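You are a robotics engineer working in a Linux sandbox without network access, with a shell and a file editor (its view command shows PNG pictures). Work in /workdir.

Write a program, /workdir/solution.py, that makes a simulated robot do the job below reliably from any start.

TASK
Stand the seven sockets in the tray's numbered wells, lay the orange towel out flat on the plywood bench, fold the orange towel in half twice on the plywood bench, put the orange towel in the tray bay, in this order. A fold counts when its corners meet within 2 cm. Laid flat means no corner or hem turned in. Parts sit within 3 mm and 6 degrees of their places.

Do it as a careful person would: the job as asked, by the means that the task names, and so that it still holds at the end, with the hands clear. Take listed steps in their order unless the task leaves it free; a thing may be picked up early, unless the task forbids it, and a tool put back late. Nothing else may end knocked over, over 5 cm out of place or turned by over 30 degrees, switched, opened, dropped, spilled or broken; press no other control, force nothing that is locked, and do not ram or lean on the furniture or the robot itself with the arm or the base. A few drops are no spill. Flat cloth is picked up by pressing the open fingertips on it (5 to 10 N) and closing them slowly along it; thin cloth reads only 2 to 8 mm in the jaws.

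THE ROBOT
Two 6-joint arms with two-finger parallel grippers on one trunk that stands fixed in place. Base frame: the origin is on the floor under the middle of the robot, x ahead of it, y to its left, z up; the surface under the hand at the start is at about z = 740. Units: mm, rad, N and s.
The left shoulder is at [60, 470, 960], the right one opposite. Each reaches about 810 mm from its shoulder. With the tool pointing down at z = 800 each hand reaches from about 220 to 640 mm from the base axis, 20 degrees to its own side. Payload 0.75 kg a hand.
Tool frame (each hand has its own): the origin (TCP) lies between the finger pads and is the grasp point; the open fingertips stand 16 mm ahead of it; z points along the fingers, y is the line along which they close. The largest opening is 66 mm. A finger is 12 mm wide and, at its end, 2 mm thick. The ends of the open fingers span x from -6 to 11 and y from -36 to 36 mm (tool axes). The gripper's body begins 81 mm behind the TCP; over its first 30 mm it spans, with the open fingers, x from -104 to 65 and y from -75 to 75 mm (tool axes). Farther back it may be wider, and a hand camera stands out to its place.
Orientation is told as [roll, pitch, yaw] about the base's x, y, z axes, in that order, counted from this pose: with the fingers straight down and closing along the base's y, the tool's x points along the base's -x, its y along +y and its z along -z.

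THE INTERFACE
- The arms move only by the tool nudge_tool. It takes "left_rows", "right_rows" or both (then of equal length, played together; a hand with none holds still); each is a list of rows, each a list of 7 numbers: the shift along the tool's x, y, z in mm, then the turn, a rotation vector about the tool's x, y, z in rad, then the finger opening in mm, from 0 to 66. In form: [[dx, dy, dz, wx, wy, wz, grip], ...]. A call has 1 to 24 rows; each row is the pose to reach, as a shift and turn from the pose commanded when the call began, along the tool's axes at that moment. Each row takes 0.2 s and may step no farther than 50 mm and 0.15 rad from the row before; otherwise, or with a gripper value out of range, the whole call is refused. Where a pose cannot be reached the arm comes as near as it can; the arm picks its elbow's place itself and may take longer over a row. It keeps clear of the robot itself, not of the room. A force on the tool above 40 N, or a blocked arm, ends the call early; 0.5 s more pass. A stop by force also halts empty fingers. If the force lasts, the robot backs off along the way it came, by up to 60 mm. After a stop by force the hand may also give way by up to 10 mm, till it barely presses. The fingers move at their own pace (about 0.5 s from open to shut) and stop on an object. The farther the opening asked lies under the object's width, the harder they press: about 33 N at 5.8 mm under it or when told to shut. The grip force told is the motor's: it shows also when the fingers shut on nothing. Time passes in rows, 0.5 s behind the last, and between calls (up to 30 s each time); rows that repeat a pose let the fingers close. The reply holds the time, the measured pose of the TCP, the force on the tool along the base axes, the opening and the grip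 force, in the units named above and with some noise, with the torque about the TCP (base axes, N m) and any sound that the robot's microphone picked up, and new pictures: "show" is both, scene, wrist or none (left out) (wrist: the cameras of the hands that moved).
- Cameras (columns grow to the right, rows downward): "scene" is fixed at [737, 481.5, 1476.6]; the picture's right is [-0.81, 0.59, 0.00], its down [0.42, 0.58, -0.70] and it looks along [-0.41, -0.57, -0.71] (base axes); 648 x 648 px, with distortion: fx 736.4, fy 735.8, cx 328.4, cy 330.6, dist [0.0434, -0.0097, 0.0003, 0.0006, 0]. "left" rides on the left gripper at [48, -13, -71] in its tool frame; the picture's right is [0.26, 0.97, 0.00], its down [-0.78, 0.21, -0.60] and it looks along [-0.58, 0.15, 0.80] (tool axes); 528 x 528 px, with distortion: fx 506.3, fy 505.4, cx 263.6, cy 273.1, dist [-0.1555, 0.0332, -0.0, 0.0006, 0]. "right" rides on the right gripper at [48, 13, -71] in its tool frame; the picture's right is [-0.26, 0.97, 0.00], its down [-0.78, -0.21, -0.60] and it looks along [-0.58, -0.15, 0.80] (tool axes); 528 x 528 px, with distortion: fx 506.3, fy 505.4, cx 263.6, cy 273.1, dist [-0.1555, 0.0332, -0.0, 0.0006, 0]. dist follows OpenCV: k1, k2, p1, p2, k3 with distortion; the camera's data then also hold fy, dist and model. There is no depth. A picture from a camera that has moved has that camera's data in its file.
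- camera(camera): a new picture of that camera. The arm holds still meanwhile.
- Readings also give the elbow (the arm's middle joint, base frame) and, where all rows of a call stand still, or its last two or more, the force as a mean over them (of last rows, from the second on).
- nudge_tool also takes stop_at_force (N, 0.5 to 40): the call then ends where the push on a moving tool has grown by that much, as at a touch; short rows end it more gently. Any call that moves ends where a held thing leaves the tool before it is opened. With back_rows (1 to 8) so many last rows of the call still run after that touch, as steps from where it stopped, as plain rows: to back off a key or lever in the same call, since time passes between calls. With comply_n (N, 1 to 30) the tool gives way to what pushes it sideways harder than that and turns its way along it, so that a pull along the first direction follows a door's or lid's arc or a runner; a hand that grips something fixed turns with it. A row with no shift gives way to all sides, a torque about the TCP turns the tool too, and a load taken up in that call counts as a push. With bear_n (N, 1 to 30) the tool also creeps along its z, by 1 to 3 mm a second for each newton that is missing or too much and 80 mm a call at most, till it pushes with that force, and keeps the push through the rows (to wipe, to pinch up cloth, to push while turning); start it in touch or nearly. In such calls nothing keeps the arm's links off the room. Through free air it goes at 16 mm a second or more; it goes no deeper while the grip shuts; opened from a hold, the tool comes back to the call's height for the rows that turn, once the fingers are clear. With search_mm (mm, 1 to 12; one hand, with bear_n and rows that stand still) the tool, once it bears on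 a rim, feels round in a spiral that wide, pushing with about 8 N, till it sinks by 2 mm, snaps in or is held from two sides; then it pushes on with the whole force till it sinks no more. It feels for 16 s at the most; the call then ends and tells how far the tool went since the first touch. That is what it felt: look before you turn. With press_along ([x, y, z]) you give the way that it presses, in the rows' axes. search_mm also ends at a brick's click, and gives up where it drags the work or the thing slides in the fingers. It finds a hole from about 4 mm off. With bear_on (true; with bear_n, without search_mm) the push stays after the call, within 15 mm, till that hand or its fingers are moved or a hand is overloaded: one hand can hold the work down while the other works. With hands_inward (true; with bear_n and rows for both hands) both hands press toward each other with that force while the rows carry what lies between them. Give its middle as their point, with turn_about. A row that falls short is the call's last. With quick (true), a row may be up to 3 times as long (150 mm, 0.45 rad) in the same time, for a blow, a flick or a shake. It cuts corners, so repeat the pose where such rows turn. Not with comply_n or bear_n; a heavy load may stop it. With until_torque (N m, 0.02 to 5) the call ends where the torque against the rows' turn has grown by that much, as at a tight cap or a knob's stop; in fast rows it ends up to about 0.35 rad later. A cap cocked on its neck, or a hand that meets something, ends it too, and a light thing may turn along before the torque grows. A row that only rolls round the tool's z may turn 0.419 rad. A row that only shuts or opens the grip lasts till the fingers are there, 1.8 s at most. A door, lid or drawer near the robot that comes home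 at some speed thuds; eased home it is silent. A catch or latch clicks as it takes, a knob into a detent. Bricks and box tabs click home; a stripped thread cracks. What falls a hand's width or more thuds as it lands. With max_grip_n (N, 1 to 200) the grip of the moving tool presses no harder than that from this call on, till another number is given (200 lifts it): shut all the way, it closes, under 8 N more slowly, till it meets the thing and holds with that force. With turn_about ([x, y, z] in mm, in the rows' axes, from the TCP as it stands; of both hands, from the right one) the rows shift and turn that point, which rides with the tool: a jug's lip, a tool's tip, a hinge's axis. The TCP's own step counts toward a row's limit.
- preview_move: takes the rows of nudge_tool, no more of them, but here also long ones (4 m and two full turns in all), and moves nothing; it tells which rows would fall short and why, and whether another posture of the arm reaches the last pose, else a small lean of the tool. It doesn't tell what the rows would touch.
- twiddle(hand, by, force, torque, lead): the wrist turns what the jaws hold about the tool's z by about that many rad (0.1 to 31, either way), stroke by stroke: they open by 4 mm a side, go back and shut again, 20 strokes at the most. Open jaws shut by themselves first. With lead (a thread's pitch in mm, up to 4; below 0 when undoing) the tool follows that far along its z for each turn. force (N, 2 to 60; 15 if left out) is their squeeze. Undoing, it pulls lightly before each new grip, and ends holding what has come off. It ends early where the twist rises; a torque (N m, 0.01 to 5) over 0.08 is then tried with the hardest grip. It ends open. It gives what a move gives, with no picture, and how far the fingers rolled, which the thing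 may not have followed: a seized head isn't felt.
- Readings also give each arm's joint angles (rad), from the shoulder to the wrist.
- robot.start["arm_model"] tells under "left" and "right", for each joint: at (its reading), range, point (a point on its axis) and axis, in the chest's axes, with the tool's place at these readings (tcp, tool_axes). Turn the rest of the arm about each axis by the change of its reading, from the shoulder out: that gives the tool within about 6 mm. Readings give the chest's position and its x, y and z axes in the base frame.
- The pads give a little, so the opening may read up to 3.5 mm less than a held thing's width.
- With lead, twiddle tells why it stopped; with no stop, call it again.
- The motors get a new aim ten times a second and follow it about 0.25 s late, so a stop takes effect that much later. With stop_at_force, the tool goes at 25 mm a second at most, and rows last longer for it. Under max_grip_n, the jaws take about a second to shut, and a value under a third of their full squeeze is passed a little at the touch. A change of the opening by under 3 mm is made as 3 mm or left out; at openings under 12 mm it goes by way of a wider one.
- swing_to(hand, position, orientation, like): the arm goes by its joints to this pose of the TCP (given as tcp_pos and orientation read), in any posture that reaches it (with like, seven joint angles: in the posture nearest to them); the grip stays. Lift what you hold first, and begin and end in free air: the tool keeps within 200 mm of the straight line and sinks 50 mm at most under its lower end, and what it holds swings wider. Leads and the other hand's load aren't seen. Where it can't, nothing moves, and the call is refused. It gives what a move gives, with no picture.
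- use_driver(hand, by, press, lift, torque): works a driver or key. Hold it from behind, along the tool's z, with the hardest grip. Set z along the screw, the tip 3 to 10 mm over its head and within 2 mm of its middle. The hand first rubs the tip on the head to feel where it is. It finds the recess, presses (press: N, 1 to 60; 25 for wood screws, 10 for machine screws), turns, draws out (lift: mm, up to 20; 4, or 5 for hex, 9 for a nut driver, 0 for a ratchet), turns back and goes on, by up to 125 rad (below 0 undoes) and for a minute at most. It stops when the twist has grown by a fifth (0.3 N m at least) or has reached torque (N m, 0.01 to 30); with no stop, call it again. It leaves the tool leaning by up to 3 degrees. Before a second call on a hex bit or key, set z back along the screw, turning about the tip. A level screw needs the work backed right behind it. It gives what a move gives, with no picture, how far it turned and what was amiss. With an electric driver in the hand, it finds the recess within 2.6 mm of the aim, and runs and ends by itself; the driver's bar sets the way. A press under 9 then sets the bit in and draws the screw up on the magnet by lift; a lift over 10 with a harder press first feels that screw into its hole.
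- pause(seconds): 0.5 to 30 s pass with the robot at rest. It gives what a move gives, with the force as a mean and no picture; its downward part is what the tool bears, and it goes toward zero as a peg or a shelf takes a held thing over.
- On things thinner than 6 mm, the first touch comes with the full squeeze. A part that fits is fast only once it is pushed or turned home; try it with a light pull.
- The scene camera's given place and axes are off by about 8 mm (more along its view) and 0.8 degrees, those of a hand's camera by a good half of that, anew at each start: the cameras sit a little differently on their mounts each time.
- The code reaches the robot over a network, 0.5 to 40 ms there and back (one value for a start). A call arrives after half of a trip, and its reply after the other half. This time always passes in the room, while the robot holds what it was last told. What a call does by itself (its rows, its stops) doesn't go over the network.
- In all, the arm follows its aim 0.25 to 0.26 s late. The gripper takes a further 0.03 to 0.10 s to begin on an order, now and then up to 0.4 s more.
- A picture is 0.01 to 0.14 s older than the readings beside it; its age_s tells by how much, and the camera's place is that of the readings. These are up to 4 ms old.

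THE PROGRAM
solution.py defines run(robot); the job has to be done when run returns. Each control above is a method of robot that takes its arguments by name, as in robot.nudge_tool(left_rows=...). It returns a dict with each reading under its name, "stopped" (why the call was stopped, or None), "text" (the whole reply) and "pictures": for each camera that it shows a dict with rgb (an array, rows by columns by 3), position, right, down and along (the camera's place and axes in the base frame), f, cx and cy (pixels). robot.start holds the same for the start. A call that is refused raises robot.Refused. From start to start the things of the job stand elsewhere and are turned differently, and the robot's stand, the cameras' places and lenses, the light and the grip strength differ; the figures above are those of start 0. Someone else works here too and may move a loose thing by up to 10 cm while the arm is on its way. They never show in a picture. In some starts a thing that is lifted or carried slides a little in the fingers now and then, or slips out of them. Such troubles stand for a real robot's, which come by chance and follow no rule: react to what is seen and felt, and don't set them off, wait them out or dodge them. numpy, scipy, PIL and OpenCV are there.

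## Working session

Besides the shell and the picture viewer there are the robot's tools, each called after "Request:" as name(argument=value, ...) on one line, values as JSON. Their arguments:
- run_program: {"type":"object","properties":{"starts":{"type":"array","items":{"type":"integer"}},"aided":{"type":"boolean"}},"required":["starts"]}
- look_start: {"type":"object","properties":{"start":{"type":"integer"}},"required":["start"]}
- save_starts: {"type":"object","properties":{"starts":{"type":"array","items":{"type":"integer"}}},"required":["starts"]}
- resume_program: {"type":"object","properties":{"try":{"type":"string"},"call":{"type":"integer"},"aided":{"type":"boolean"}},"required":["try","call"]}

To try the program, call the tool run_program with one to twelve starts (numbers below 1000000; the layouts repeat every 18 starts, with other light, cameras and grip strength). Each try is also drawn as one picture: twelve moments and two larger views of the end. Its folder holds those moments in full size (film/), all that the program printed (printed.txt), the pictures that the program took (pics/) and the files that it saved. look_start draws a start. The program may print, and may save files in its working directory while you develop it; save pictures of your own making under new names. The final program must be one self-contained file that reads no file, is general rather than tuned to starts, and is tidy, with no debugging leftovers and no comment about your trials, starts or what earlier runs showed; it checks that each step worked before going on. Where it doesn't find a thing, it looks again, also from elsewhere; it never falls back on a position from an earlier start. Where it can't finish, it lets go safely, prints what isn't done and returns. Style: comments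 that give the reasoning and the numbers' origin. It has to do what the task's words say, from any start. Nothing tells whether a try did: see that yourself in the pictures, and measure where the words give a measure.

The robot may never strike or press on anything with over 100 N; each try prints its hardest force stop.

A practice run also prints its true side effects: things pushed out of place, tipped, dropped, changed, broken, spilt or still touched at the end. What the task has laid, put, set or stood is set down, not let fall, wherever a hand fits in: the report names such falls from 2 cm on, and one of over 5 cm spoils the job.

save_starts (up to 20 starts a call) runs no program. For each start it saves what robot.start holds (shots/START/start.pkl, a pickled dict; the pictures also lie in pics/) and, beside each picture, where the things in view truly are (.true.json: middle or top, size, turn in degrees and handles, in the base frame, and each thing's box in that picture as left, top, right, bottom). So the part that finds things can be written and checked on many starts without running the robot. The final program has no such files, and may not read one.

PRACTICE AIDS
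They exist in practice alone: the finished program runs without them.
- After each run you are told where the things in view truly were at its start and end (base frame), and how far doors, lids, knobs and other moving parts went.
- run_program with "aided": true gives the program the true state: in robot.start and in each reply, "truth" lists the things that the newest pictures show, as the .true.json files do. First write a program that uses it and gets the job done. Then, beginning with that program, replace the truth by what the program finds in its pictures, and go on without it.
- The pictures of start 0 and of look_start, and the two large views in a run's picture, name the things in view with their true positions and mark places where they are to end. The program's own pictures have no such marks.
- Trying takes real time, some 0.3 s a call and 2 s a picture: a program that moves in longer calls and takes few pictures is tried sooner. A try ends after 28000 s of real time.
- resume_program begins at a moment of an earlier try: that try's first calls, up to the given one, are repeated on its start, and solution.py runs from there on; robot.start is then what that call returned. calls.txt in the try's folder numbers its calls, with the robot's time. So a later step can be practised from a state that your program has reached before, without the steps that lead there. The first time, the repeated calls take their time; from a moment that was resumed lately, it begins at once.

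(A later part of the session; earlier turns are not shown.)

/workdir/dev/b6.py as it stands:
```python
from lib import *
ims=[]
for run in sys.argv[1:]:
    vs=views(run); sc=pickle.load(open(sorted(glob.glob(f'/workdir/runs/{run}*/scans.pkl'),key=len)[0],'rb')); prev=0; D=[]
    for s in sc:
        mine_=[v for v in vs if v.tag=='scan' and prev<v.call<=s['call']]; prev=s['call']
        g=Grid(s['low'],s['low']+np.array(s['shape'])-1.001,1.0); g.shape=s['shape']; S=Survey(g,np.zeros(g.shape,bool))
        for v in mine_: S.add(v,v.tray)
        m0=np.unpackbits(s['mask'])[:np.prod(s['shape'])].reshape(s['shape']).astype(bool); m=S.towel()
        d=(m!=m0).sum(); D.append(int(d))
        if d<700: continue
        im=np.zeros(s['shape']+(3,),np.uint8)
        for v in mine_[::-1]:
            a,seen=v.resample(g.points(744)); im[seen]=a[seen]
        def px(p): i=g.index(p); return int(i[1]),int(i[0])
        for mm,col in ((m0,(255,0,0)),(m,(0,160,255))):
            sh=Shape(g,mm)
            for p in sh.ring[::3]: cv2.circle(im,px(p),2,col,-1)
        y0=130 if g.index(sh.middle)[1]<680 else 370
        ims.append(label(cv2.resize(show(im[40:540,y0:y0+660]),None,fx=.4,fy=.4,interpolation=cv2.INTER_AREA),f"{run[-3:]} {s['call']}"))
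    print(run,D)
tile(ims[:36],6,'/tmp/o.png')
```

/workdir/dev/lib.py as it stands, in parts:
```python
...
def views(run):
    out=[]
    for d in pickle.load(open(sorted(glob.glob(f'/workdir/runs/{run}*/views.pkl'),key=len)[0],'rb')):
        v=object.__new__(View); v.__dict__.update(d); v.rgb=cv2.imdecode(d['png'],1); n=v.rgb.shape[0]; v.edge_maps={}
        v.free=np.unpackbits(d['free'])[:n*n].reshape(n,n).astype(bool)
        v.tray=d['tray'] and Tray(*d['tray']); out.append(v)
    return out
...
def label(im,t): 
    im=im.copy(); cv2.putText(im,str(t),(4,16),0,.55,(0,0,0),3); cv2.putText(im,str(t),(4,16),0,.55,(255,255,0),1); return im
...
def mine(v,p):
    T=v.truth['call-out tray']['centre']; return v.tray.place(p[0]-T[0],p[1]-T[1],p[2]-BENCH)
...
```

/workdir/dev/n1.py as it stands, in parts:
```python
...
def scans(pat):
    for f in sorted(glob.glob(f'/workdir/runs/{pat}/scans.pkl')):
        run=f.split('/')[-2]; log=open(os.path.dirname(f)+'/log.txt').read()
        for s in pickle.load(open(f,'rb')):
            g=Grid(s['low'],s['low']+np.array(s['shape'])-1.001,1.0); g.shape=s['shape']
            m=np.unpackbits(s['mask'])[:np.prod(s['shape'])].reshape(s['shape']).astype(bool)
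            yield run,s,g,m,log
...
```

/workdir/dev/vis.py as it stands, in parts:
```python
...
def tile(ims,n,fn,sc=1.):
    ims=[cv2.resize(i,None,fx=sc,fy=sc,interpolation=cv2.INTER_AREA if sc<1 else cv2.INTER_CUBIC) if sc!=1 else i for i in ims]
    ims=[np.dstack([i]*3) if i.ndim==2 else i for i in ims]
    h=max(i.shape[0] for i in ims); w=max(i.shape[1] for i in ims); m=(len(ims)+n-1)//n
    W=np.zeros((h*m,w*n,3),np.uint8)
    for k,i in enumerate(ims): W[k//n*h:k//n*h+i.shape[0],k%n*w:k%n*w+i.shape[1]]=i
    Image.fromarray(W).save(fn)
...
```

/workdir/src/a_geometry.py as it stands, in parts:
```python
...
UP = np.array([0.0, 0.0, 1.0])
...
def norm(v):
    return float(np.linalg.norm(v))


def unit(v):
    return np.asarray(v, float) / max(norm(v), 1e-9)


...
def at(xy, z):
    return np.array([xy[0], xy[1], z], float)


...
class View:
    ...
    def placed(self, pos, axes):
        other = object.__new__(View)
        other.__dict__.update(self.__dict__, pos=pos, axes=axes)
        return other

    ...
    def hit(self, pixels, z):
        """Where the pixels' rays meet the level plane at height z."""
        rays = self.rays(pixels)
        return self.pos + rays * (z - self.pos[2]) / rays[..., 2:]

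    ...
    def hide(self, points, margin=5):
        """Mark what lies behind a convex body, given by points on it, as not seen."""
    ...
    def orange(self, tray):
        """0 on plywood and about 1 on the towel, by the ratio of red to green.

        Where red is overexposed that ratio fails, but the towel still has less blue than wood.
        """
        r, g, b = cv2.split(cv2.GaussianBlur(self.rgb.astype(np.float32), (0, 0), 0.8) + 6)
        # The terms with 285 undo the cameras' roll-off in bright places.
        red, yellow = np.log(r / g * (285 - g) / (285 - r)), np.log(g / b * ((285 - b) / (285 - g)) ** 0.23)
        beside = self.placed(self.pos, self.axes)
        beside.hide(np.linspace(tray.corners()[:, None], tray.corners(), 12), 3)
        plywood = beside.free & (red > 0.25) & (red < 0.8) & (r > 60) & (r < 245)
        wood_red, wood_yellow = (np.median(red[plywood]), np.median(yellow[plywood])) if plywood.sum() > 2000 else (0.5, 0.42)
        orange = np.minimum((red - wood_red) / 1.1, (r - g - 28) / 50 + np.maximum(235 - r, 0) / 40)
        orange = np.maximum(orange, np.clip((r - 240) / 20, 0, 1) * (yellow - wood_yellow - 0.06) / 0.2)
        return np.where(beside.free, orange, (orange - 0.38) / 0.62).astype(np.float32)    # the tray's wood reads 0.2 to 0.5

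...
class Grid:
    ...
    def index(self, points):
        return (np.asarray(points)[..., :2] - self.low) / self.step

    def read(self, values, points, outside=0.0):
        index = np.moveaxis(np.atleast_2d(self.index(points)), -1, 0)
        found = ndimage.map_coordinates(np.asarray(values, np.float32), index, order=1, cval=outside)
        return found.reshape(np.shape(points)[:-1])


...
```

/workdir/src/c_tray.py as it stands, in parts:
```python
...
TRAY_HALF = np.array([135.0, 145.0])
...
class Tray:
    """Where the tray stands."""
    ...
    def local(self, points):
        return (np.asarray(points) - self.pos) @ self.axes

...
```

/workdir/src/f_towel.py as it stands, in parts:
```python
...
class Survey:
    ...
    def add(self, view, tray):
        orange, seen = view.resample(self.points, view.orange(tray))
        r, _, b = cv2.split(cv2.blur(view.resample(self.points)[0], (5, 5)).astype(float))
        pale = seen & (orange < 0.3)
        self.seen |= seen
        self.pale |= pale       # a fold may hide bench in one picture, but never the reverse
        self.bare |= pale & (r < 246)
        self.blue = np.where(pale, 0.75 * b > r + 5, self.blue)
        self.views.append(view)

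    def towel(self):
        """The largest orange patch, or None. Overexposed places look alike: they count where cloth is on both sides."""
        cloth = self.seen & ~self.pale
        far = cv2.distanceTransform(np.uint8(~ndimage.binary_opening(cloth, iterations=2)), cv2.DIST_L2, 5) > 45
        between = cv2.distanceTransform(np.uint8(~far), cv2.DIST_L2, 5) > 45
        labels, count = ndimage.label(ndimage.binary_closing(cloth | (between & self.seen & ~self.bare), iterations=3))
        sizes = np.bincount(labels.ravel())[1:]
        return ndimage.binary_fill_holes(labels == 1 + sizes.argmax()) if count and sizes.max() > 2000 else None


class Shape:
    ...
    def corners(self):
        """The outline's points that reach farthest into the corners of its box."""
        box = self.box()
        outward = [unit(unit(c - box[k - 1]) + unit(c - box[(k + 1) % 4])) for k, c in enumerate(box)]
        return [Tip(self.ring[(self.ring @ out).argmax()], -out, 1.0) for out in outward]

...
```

View /tmp/o.png

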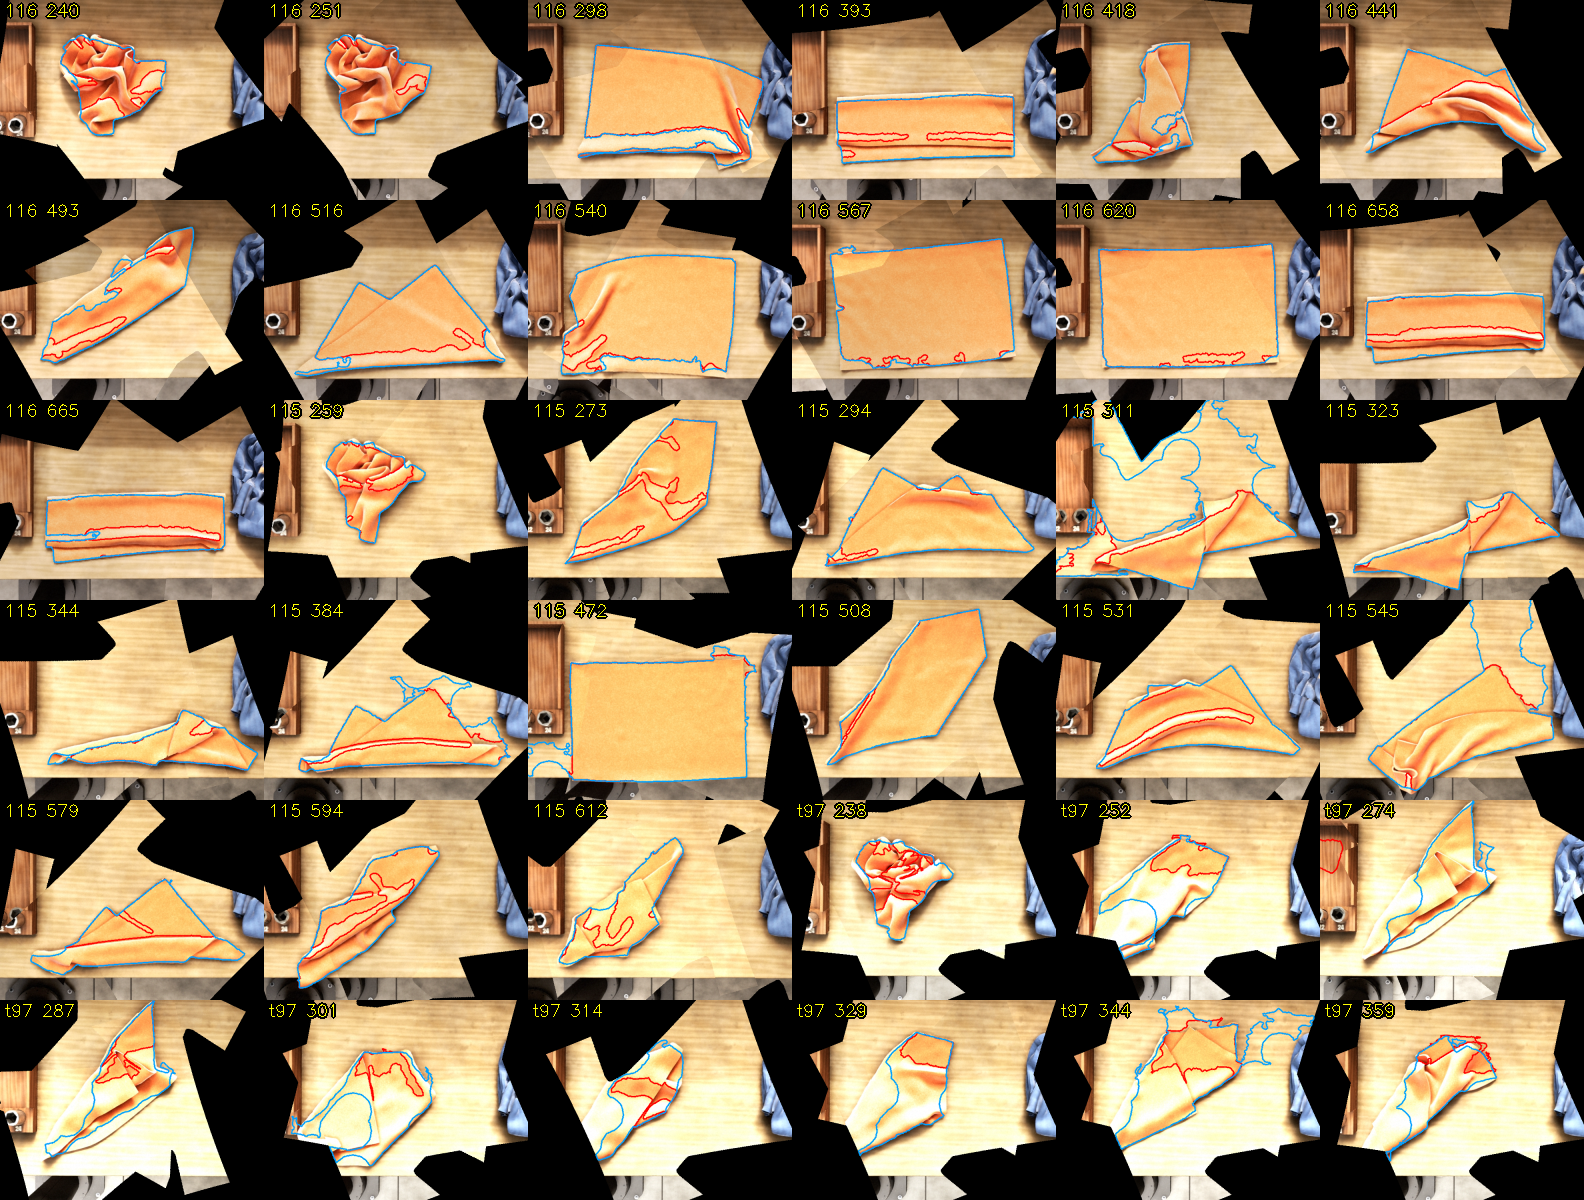

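```bash
cd /workdir/dev; cat > b7.py <<'E'
from lib import *
import os
DATA={}
for d in sorted(glob.glob('/workdir/runs/04[235678]_start*')):
    if not os.path.exists(d+'/views.pkl'): continue
    run=os.path.basename(d); sc=pickle.load(open(d+'/scans.pkl','rb')); prev=0; vs=None; L=[]
    for s in sc:
        lo=prev; prev=s['call']; T=s['truth']
        if T is None: continue
        sd=np.linalg.norm(T-np.roll(T,-1,0),axis=1); dg=np.linalg.norm(T[:2]-T[2:],axis=1)
        if not (sd.min()>272 and dg.min()>495): continue
        vs=vs or [v for v in views(run) if v.tag=='scan']
        for v in vs:
            if lo<v.call<=s['call']:
                P=np.array([mine(v,p) for p in T]) if getattr(v,'truth',None) and 'call-out tray' in v.truth else T
                L.append((v,P))
    DATA[run]=L; print(run,len(L),end='; ')
    pickle.dump([(dict(v.__dict__,tray=None,png=None,truth=None),(v.tray.pos,v.tray.yaw),P) for v,P in L[:8]],open(f'/tmp/flat_{run}.pkl','wb'))
E
python3 b7.py; grep -n "def towel" -A6 tw.py
```

```text
042_start37 13; 042_start38 8; 042_start39 8; 042_start41 7; 042_start43 0; 042_start44 0; 042_start47 5; 042_start48 6; 042_start49 6; 042_start51 10; 042_start53 0; 042_start61 0; 043_start55 7; 043_start57 3; 043_start59 8; 043_start65 11; 043_start67 4; 043_start79 5; 045_start74 10; 045_start75 4; 045_start77 0; 045_start78 4; 045_start80 0; 045_start85 5; 046_start75 6; 046_start80 5; 046_start83 8; 046_start86 7; 046_start87 7; 046_start97 0; 047_start101 8; 047_start104 6; 047_start105 3; 047_start115 8; 047_start91 16; 047_start93 9; 048_start112 13; 048_start113 7; 048_start116 9; 048_start121 8; 048_start125 7; 048_start133 8; 1:def towel(c):
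2-    t = DEV['truth']['orange towel']; return np.array([mine(c, p) for p in t['own_corners']]), t
3-def snap(c, note='', *arms):
4-    c.look_scene()
5-    for a in arms: c.look(a)
6-    P, t = towel(c); dbg('TOWEL', note, P.round().tolist(), 'open', t.get('lies_open'), 'top', t.get('top_z'), 'sides', np.linalg.norm(P - np.roll(P, -1, 0), axis=1), [a.gap for a in c.arms]); return P
7-def over(c, arm, target, h=420):
```

```bash
cd /workdir/dev; sed -i 's/P=np.array(\[mine(v,p) for p in T\]) if .*$/P=T/' b7.py; python3 b7.py >/dev/null; cat > b8.py <<'E'
from lib import *
def load(run):
    out=[]
    for d,tr,P in pickle.load(open(f'/tmp/flat_{run}.pkl','rb')):
        v=object.__new__(View); v.__dict__.update(d); v.tray=Tray(*tr)
        px=np.stack(np.meshgrid(np.arange(528),np.arange(528)),-1).astype(float); H=v.hit(px,743.)
        c=P.mean(0); s=np.sign(np.cross(P[1]-P[0],P[2]-P[1])[2])
        ins=np.min([(H-P[k])@np.cross(UP,unit((P[(k+1)%4]-P[k])*[1,1,0]))*s for k in range(4)],0)
        L=v.tray.local(H); x,y=L[...,0]+250,-TRAY_HALF[1]-L[...,1]
        v.tow=v.free&(ins>10); v.wood=v.free&(ins<-16)&(x>0)&(x<480)&(y>25)&(y<470)
        out.append(v)
    return out
if __name__=='__main__':
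  ims=[]
  for run in sys.argv[1:]:
    A=np.zeros((2,300,400,3),np.uint8); 
    for v in load(run):
        s=cv2.GaussianBlur(v.rgb.astype(np.float32),(0,0),1.2); r,g,b=cv2.split(s)
        for m,ch in ((v.tow,0),(v.wood,1)):
            X=np.clip((g[m]-55)*2,0,399).astype(int)
            for k,val in enumerate((r-g,g-b)):
                Y=np.clip(299-val[m]*2.4,0,299).astype(int); Hh=np.zeros((300,400)); np.add.at(Hh,(Y,X),1)
                A[k,...,ch]=np.maximum(A[k,...,ch],np.uint8(np.clip(np.log1p(Hh)*55,0,255)))
    ims+=[label(A[0],run[-3:]+' r-g vs g'),label(A[1],'g-b vs g')]
  tile(ims,4,'/tmp/o.png')
E
python3 b8.py 048_start116 047_start115 047_start93 045_start85 045_start74 046_start75 043_start55 048_start112
```

```text
Traceback (most recent call last):
  File "/workdir/dev/b8.py", line 17, in <module>
    for v in load(run):
             ~~~~^^^^^
  File "/workdir/dev/b8.py", line 5, in load
    v=object.__new__(View); v.__dict__.update(d); v.tray=Tray(*tr)
                                                         ~~~~^^^^^
TypeError: Tray.__init__() missing 1 required positional argument: 'yaw'
```

View /tmp/o.png

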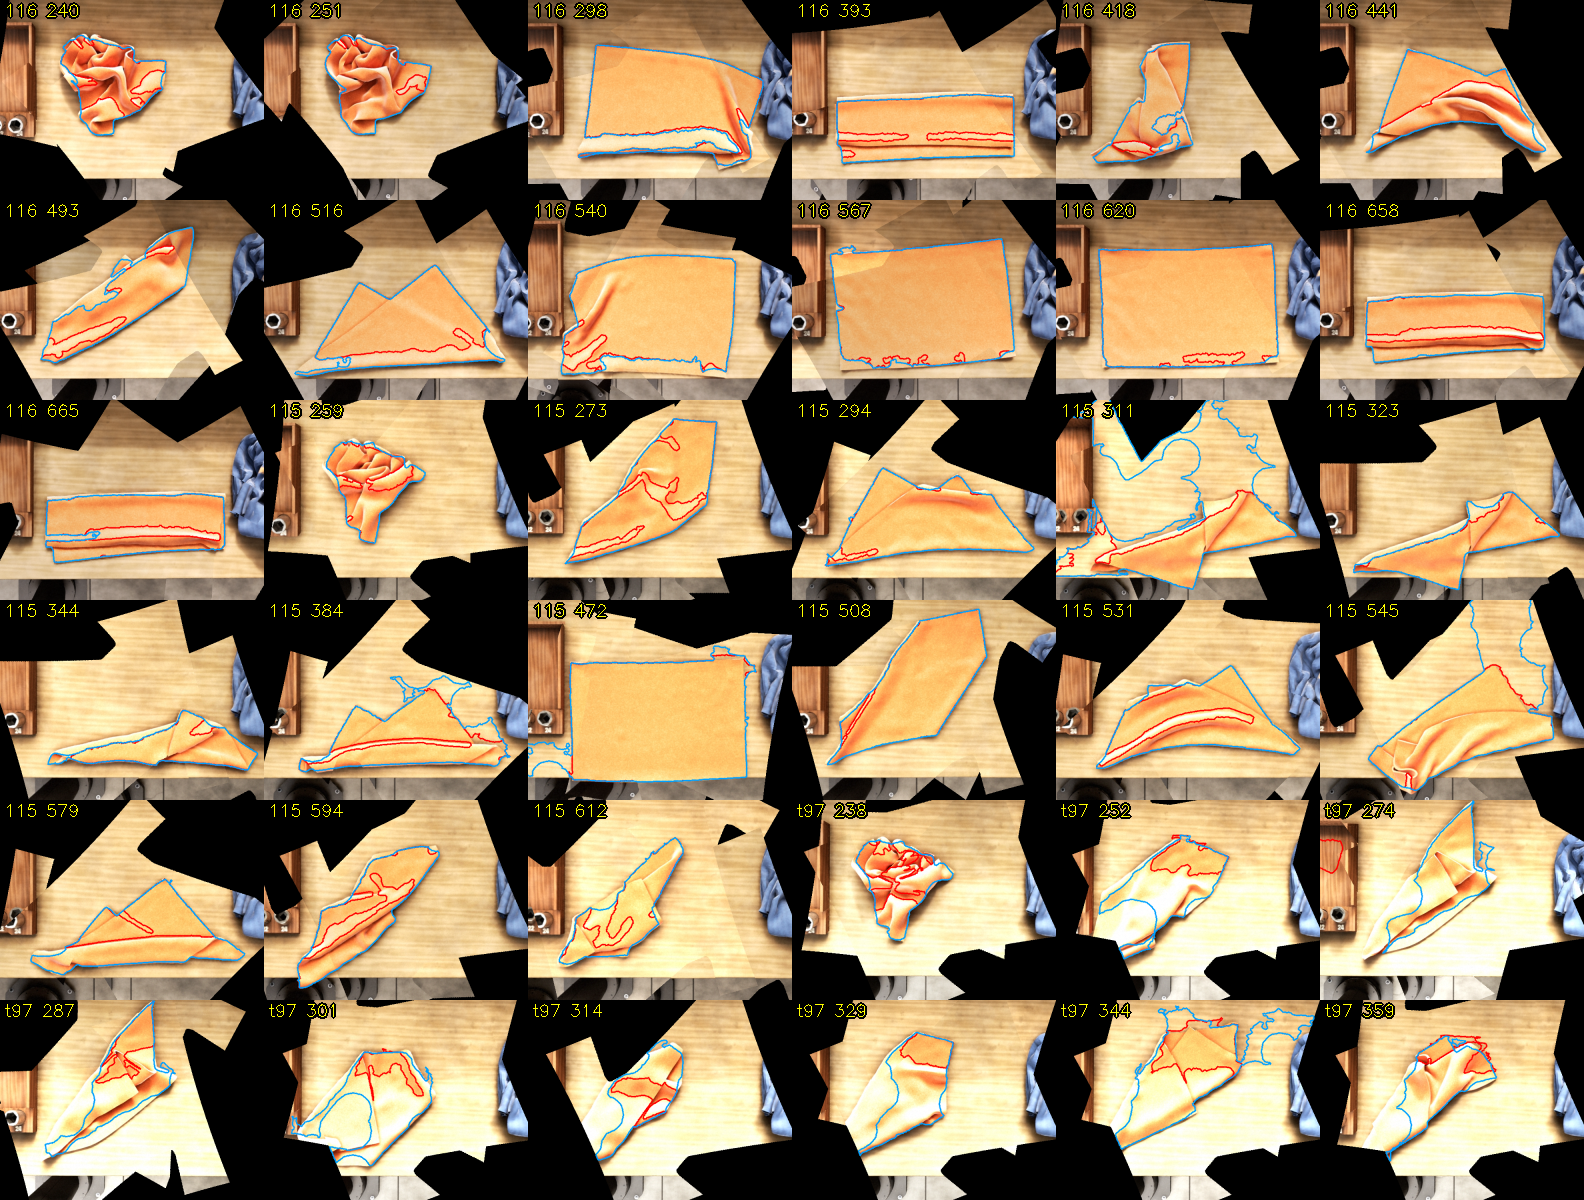

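```bash
cd /workdir/dev; grep -n "class Tray" -A8 ../src/c_tray.py; sed -i 's/v.tray=Tray(\*tr)/v.tray=Tray(tr[0][0],tr[0][1],tr[1])/' b8.py; python3 b8.py 048_start116 047_start115 047_start93 045_start85 045_start74 046_start75 043_start55 048_start112 && echo ok
```

```text
16:class Tray:
17-    """Where the tray stands."""
18-
19-    def __init__(self, x, y, yaw):
20-        self.pos, self.yaw, self.axes = np.array([x, y, BENCH]), yaw, turn(yaw * UP)
21-
22-    def place(self, *local):
23-        return self.pos + self.axes @ np.array(local, float)
24-
ok
```

View /tmp/o.png

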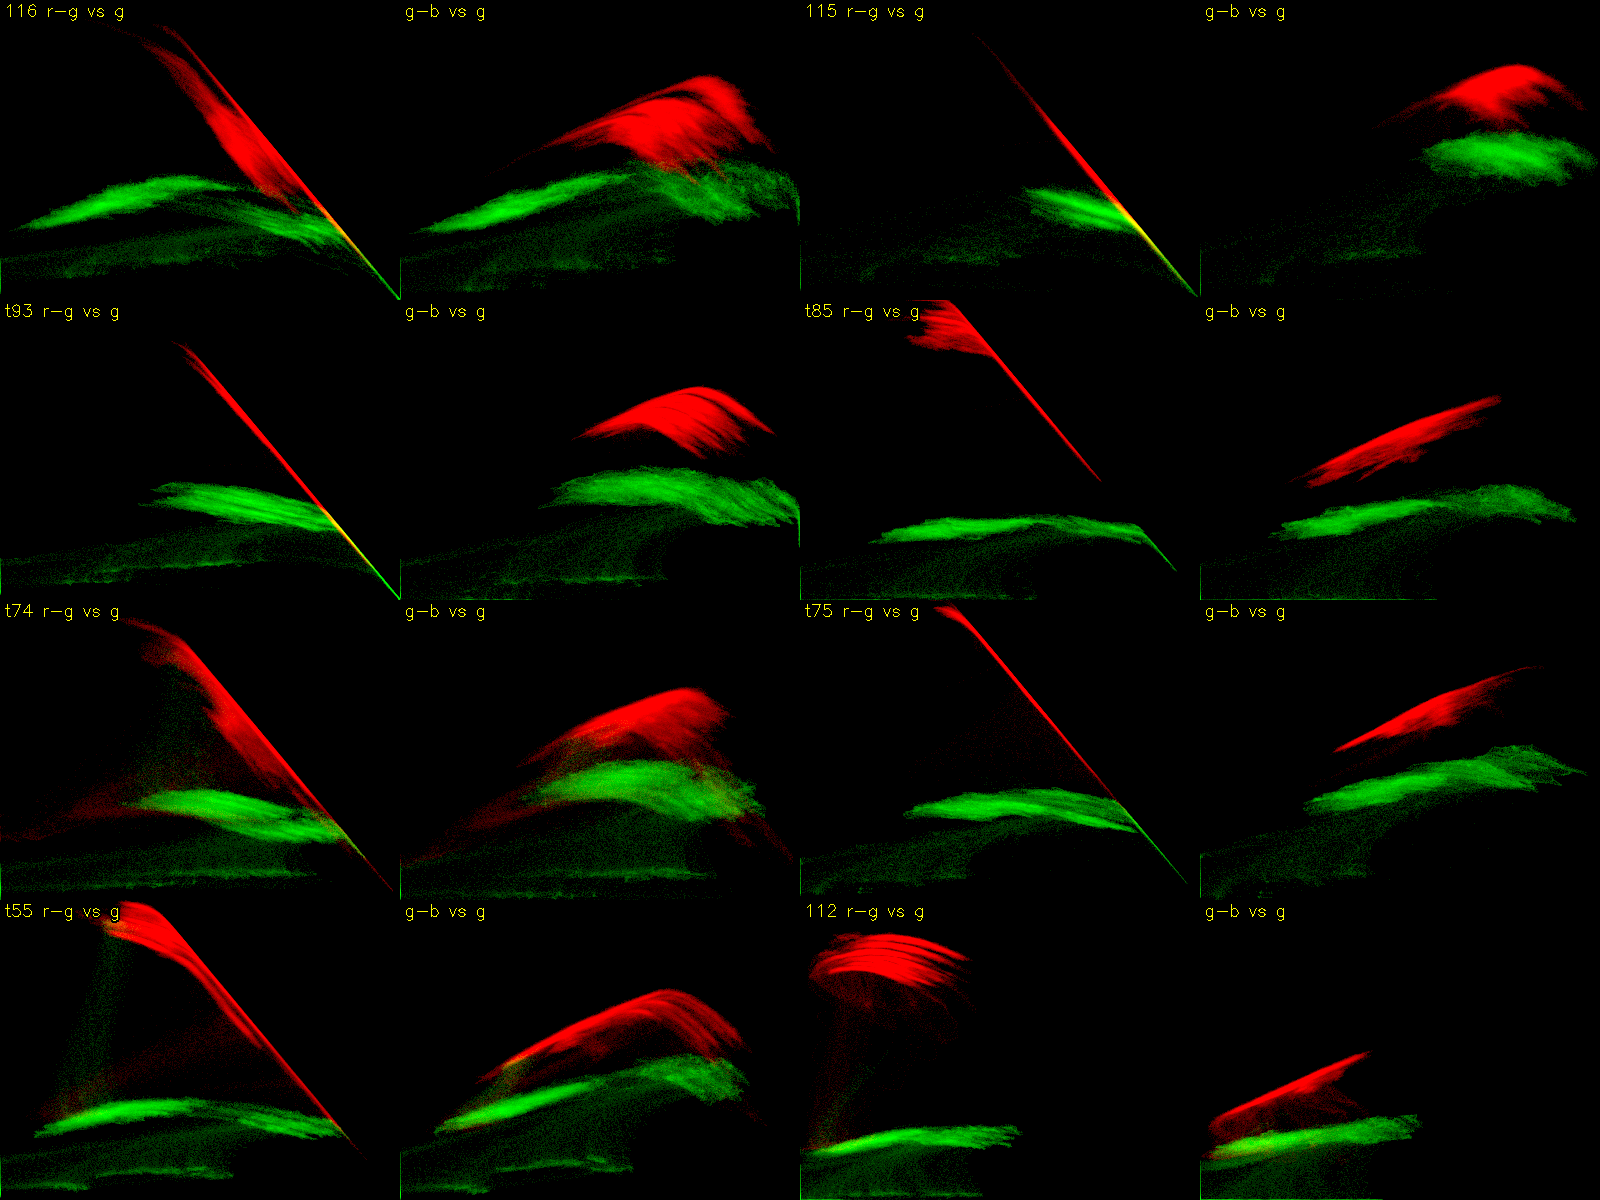

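```bash
cd /workdir/dev; cat > b9.py <<'E'
from b8 import *
import os
def orange2(self,tray,a=9,c=25,lo=236,q=60):
    r, g, b = cv2.split(cv2.GaussianBlur(self.rgb.astype(np.float32), (0, 0), 0.8) + 6)
    red = np.log(r / g * (285 - g) / (285 - r))
    if not hasattr(self,'beside'):
        beside = self.placed(self.pos, self.axes); beside.hide(np.linspace(tray.corners()[:, None], tray.corners(), 12), 3); self.beside=beside.free
    plywood = self.beside & (red > 0.25) & (red < 0.8) & (r > 60) & (r < 252)
    yellow = (g - b) / np.minimum(g, 190) * 190
    wood_red, wood_yellow = (np.median(red[plywood]), np.percentile(yellow[plywood],q)) if plywood.sum() > 2000 else (0.5, 55)
    orange = np.minimum((red - wood_red) / 1.1, (r - g - 28) / 50 + np.maximum(235 - r, 0) / 40)
    return np.maximum(orange, np.clip((r - lo) / 15, 0, 1) * (cv2.GaussianBlur(yellow,(0,0),1) - wood_yellow - a) / c)
V={'old':lambda v:v.orange(v.tray),'a9':lambda v:orange2(v,v.tray),'a5':lambda v:orange2(v,v.tray,5),'a2q80':lambda v:orange2(v,v.tray,2,q=80),'a5q80':lambda v:orange2(v,v.tray,5,q=80),'a0q95':lambda v:orange2(v,v.tray,0,20,q=95)}
tot={k:[] for k in V}
for f in sorted(glob.glob('/tmp/flat_*.pkl')):
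    run=f[10:-4]; vs=load(run)
    if not vs: continue
    row={}
    for k,fn in V.items():
        e=[]
        for v in vs:
            o=fn(v)>0.3; e.append([(v.tow&~o).sum(),v.tow.sum(),(v.wood&o).sum(),v.wood.sum()])
        e=np.sum(e,0); row[k]=(100*e[0]/e[1],100*e[2]/e[3]); tot[k].append(row[k])
    if np.ptp([x for x in row.values()],axis=0).max()>0.05: print(run,' '.join(f'{k} {a:.1f}/{b:.1f}' for k,(a,b) in row.items()))
print({k:np.mean(x,0) for k,x in tot.items()})
E
python3 b9.py
```

```text
043_start55 old 0.9/0.8 a9 1.2/0.8 a5 1.0/0.8 a2q80 1.0/0.8 a5q80 1.2/0.8 a0q95 1.1/0.8
047_start115 old 0.0/14.6 a9 0.1/12.8 a5 0.0/14.4 a2q80 0.0/1.2 a5q80 0.0/1.2 a0q95 0.0/1.2
047_start93 old 0.0/0.0 a9 0.2/0.0 a5 0.0/0.0 a2q80 0.0/0.0 a5q80 0.1/0.0 a0q95 0.0/0.0
048_start116 old 0.9/0.0 a9 2.4/0.0 a5 1.2/0.0 a2q80 1.3/0.0 a5q80 2.1/0.0 a0q95 1.4/0.0
{'old': array([0.46, 0.99]), 'a9': array([0.52, 0.94]), 'a5': array([0.48, 0.98]), 'a2q80': array([0.48, 0.61]), 'a5q80': array([0.51, 0.61]), 'a0q95': array([0.48, 0.61])}
```

```bash
cd /workdir; python3 - <<'E'
p='src/a_geometry.py'; s=open(p).read()
old=s[s.index("        # The terms with 285"):s.index("        return np.where(beside.free, orange")]
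new='''        red = np.log(r / g * (285 - g) / (285 - r))     # the terms with 285 undo the cameras' roll-off in bright places
        yellow = cv2.GaussianBlur((g - b) / np.minimum(g, 190), (0, 0), 1)
        beside = self.placed(self.pos, self.axes)
        beside.hide(np.linspace(tray.corners()[:, None], tray.corners(), 12), 3)
        plywood = beside.free & (red > 0.25) & (red < 0.8) & (r > 60) & (r < 252)
        wood_red, wood_yellow = (np.median(red[plywood]), np.percentile(yellow[plywood], 80)) if plywood.sum() > 2000 else (0.5, 0.3)
        orange = np.minimum((red - wood_red) / 1.1, (r - g - 28) / 50 + np.maximum(235 - r, 0) / 40)
        orange = np.maximum(orange, np.clip((r - 236) / 15, 0, 1) * (yellow - wood_yellow - 0.012) / 0.13)
'''
s=s.replace(old,new); open(p,'w').write(s)
p='src/f_towel.py'; s=open(p).read()
old=s[s.index("        cloth = self.seen & ~self.pale"):s.index("        between = cv2")]
new='''        cloth = self.seen & ~self.pale
        patches = ndimage.label(ndimage.binary_opening(cloth, iterations=1))[0]
        far = cv2.distanceTransform(np.uint8((patches == 0) | (np.bincount(patches.ravel())[patches] < 500)), cv2.DIST_L2, 5) > 45
'''
s=s.replace(old,new).replace("self.bare |= pale & (r < 246)","self.bare |= pale & (r < 240)"); open(p,'w').write(s)
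E
cd dev; python3 b6.py 048_start116 047_start115 047_start93 048_start113 048_start121 048_start125 048_start112 && echo ok
```

```text
048_start116 [11497, 2251, 679, 4655, 1165, 253, 6521, 1282, 5173, 32068, 247, 257, 7909, 17904, 4148, 5201, 123, 3147, 9777, 8988]
047_start115 [5173, 10229, 1702, 14134, 1444, 2642, 685, 5011, 505, 167, 255, 1086, 533, 1168, 9522, 5102, 496, 29598, 9489, 6172]
047_start93 [3159, 1640, 996, 436, 371, 310, 151, 509, 908, 110, 18, 120, 2007, 345, 4763, 4101, 19285, 2135, 1950, 1590]
048_start113 [0, 0, 0, 0, 2, 0, 0, 0, 0, 0, 0, 104, 0, 0, 0, 0, 0, 5, 0, 0, 0, 0, 0]
048_start121 [755, 38, 580, 123, 4, 374, 46, 53, 18, 20, 478, 490, 38, 180, 84, 16, 212, 0, 23, 37, 42, 2, 6, 1772, 204]
048_start125 [1, 1, 0, 16, 28, 0, 6, 0, 0, 7, 0, 0, 56, 1, 0, 40, 7, 1, 0, 0, 0, 0, 0]
048_start112 [0, 0, 0, 0, 0, 0, 0, 0, 0, 0, 0, 0, 0, 0, 0, 0, 0, 0, 0, 1, 0]
ok
```

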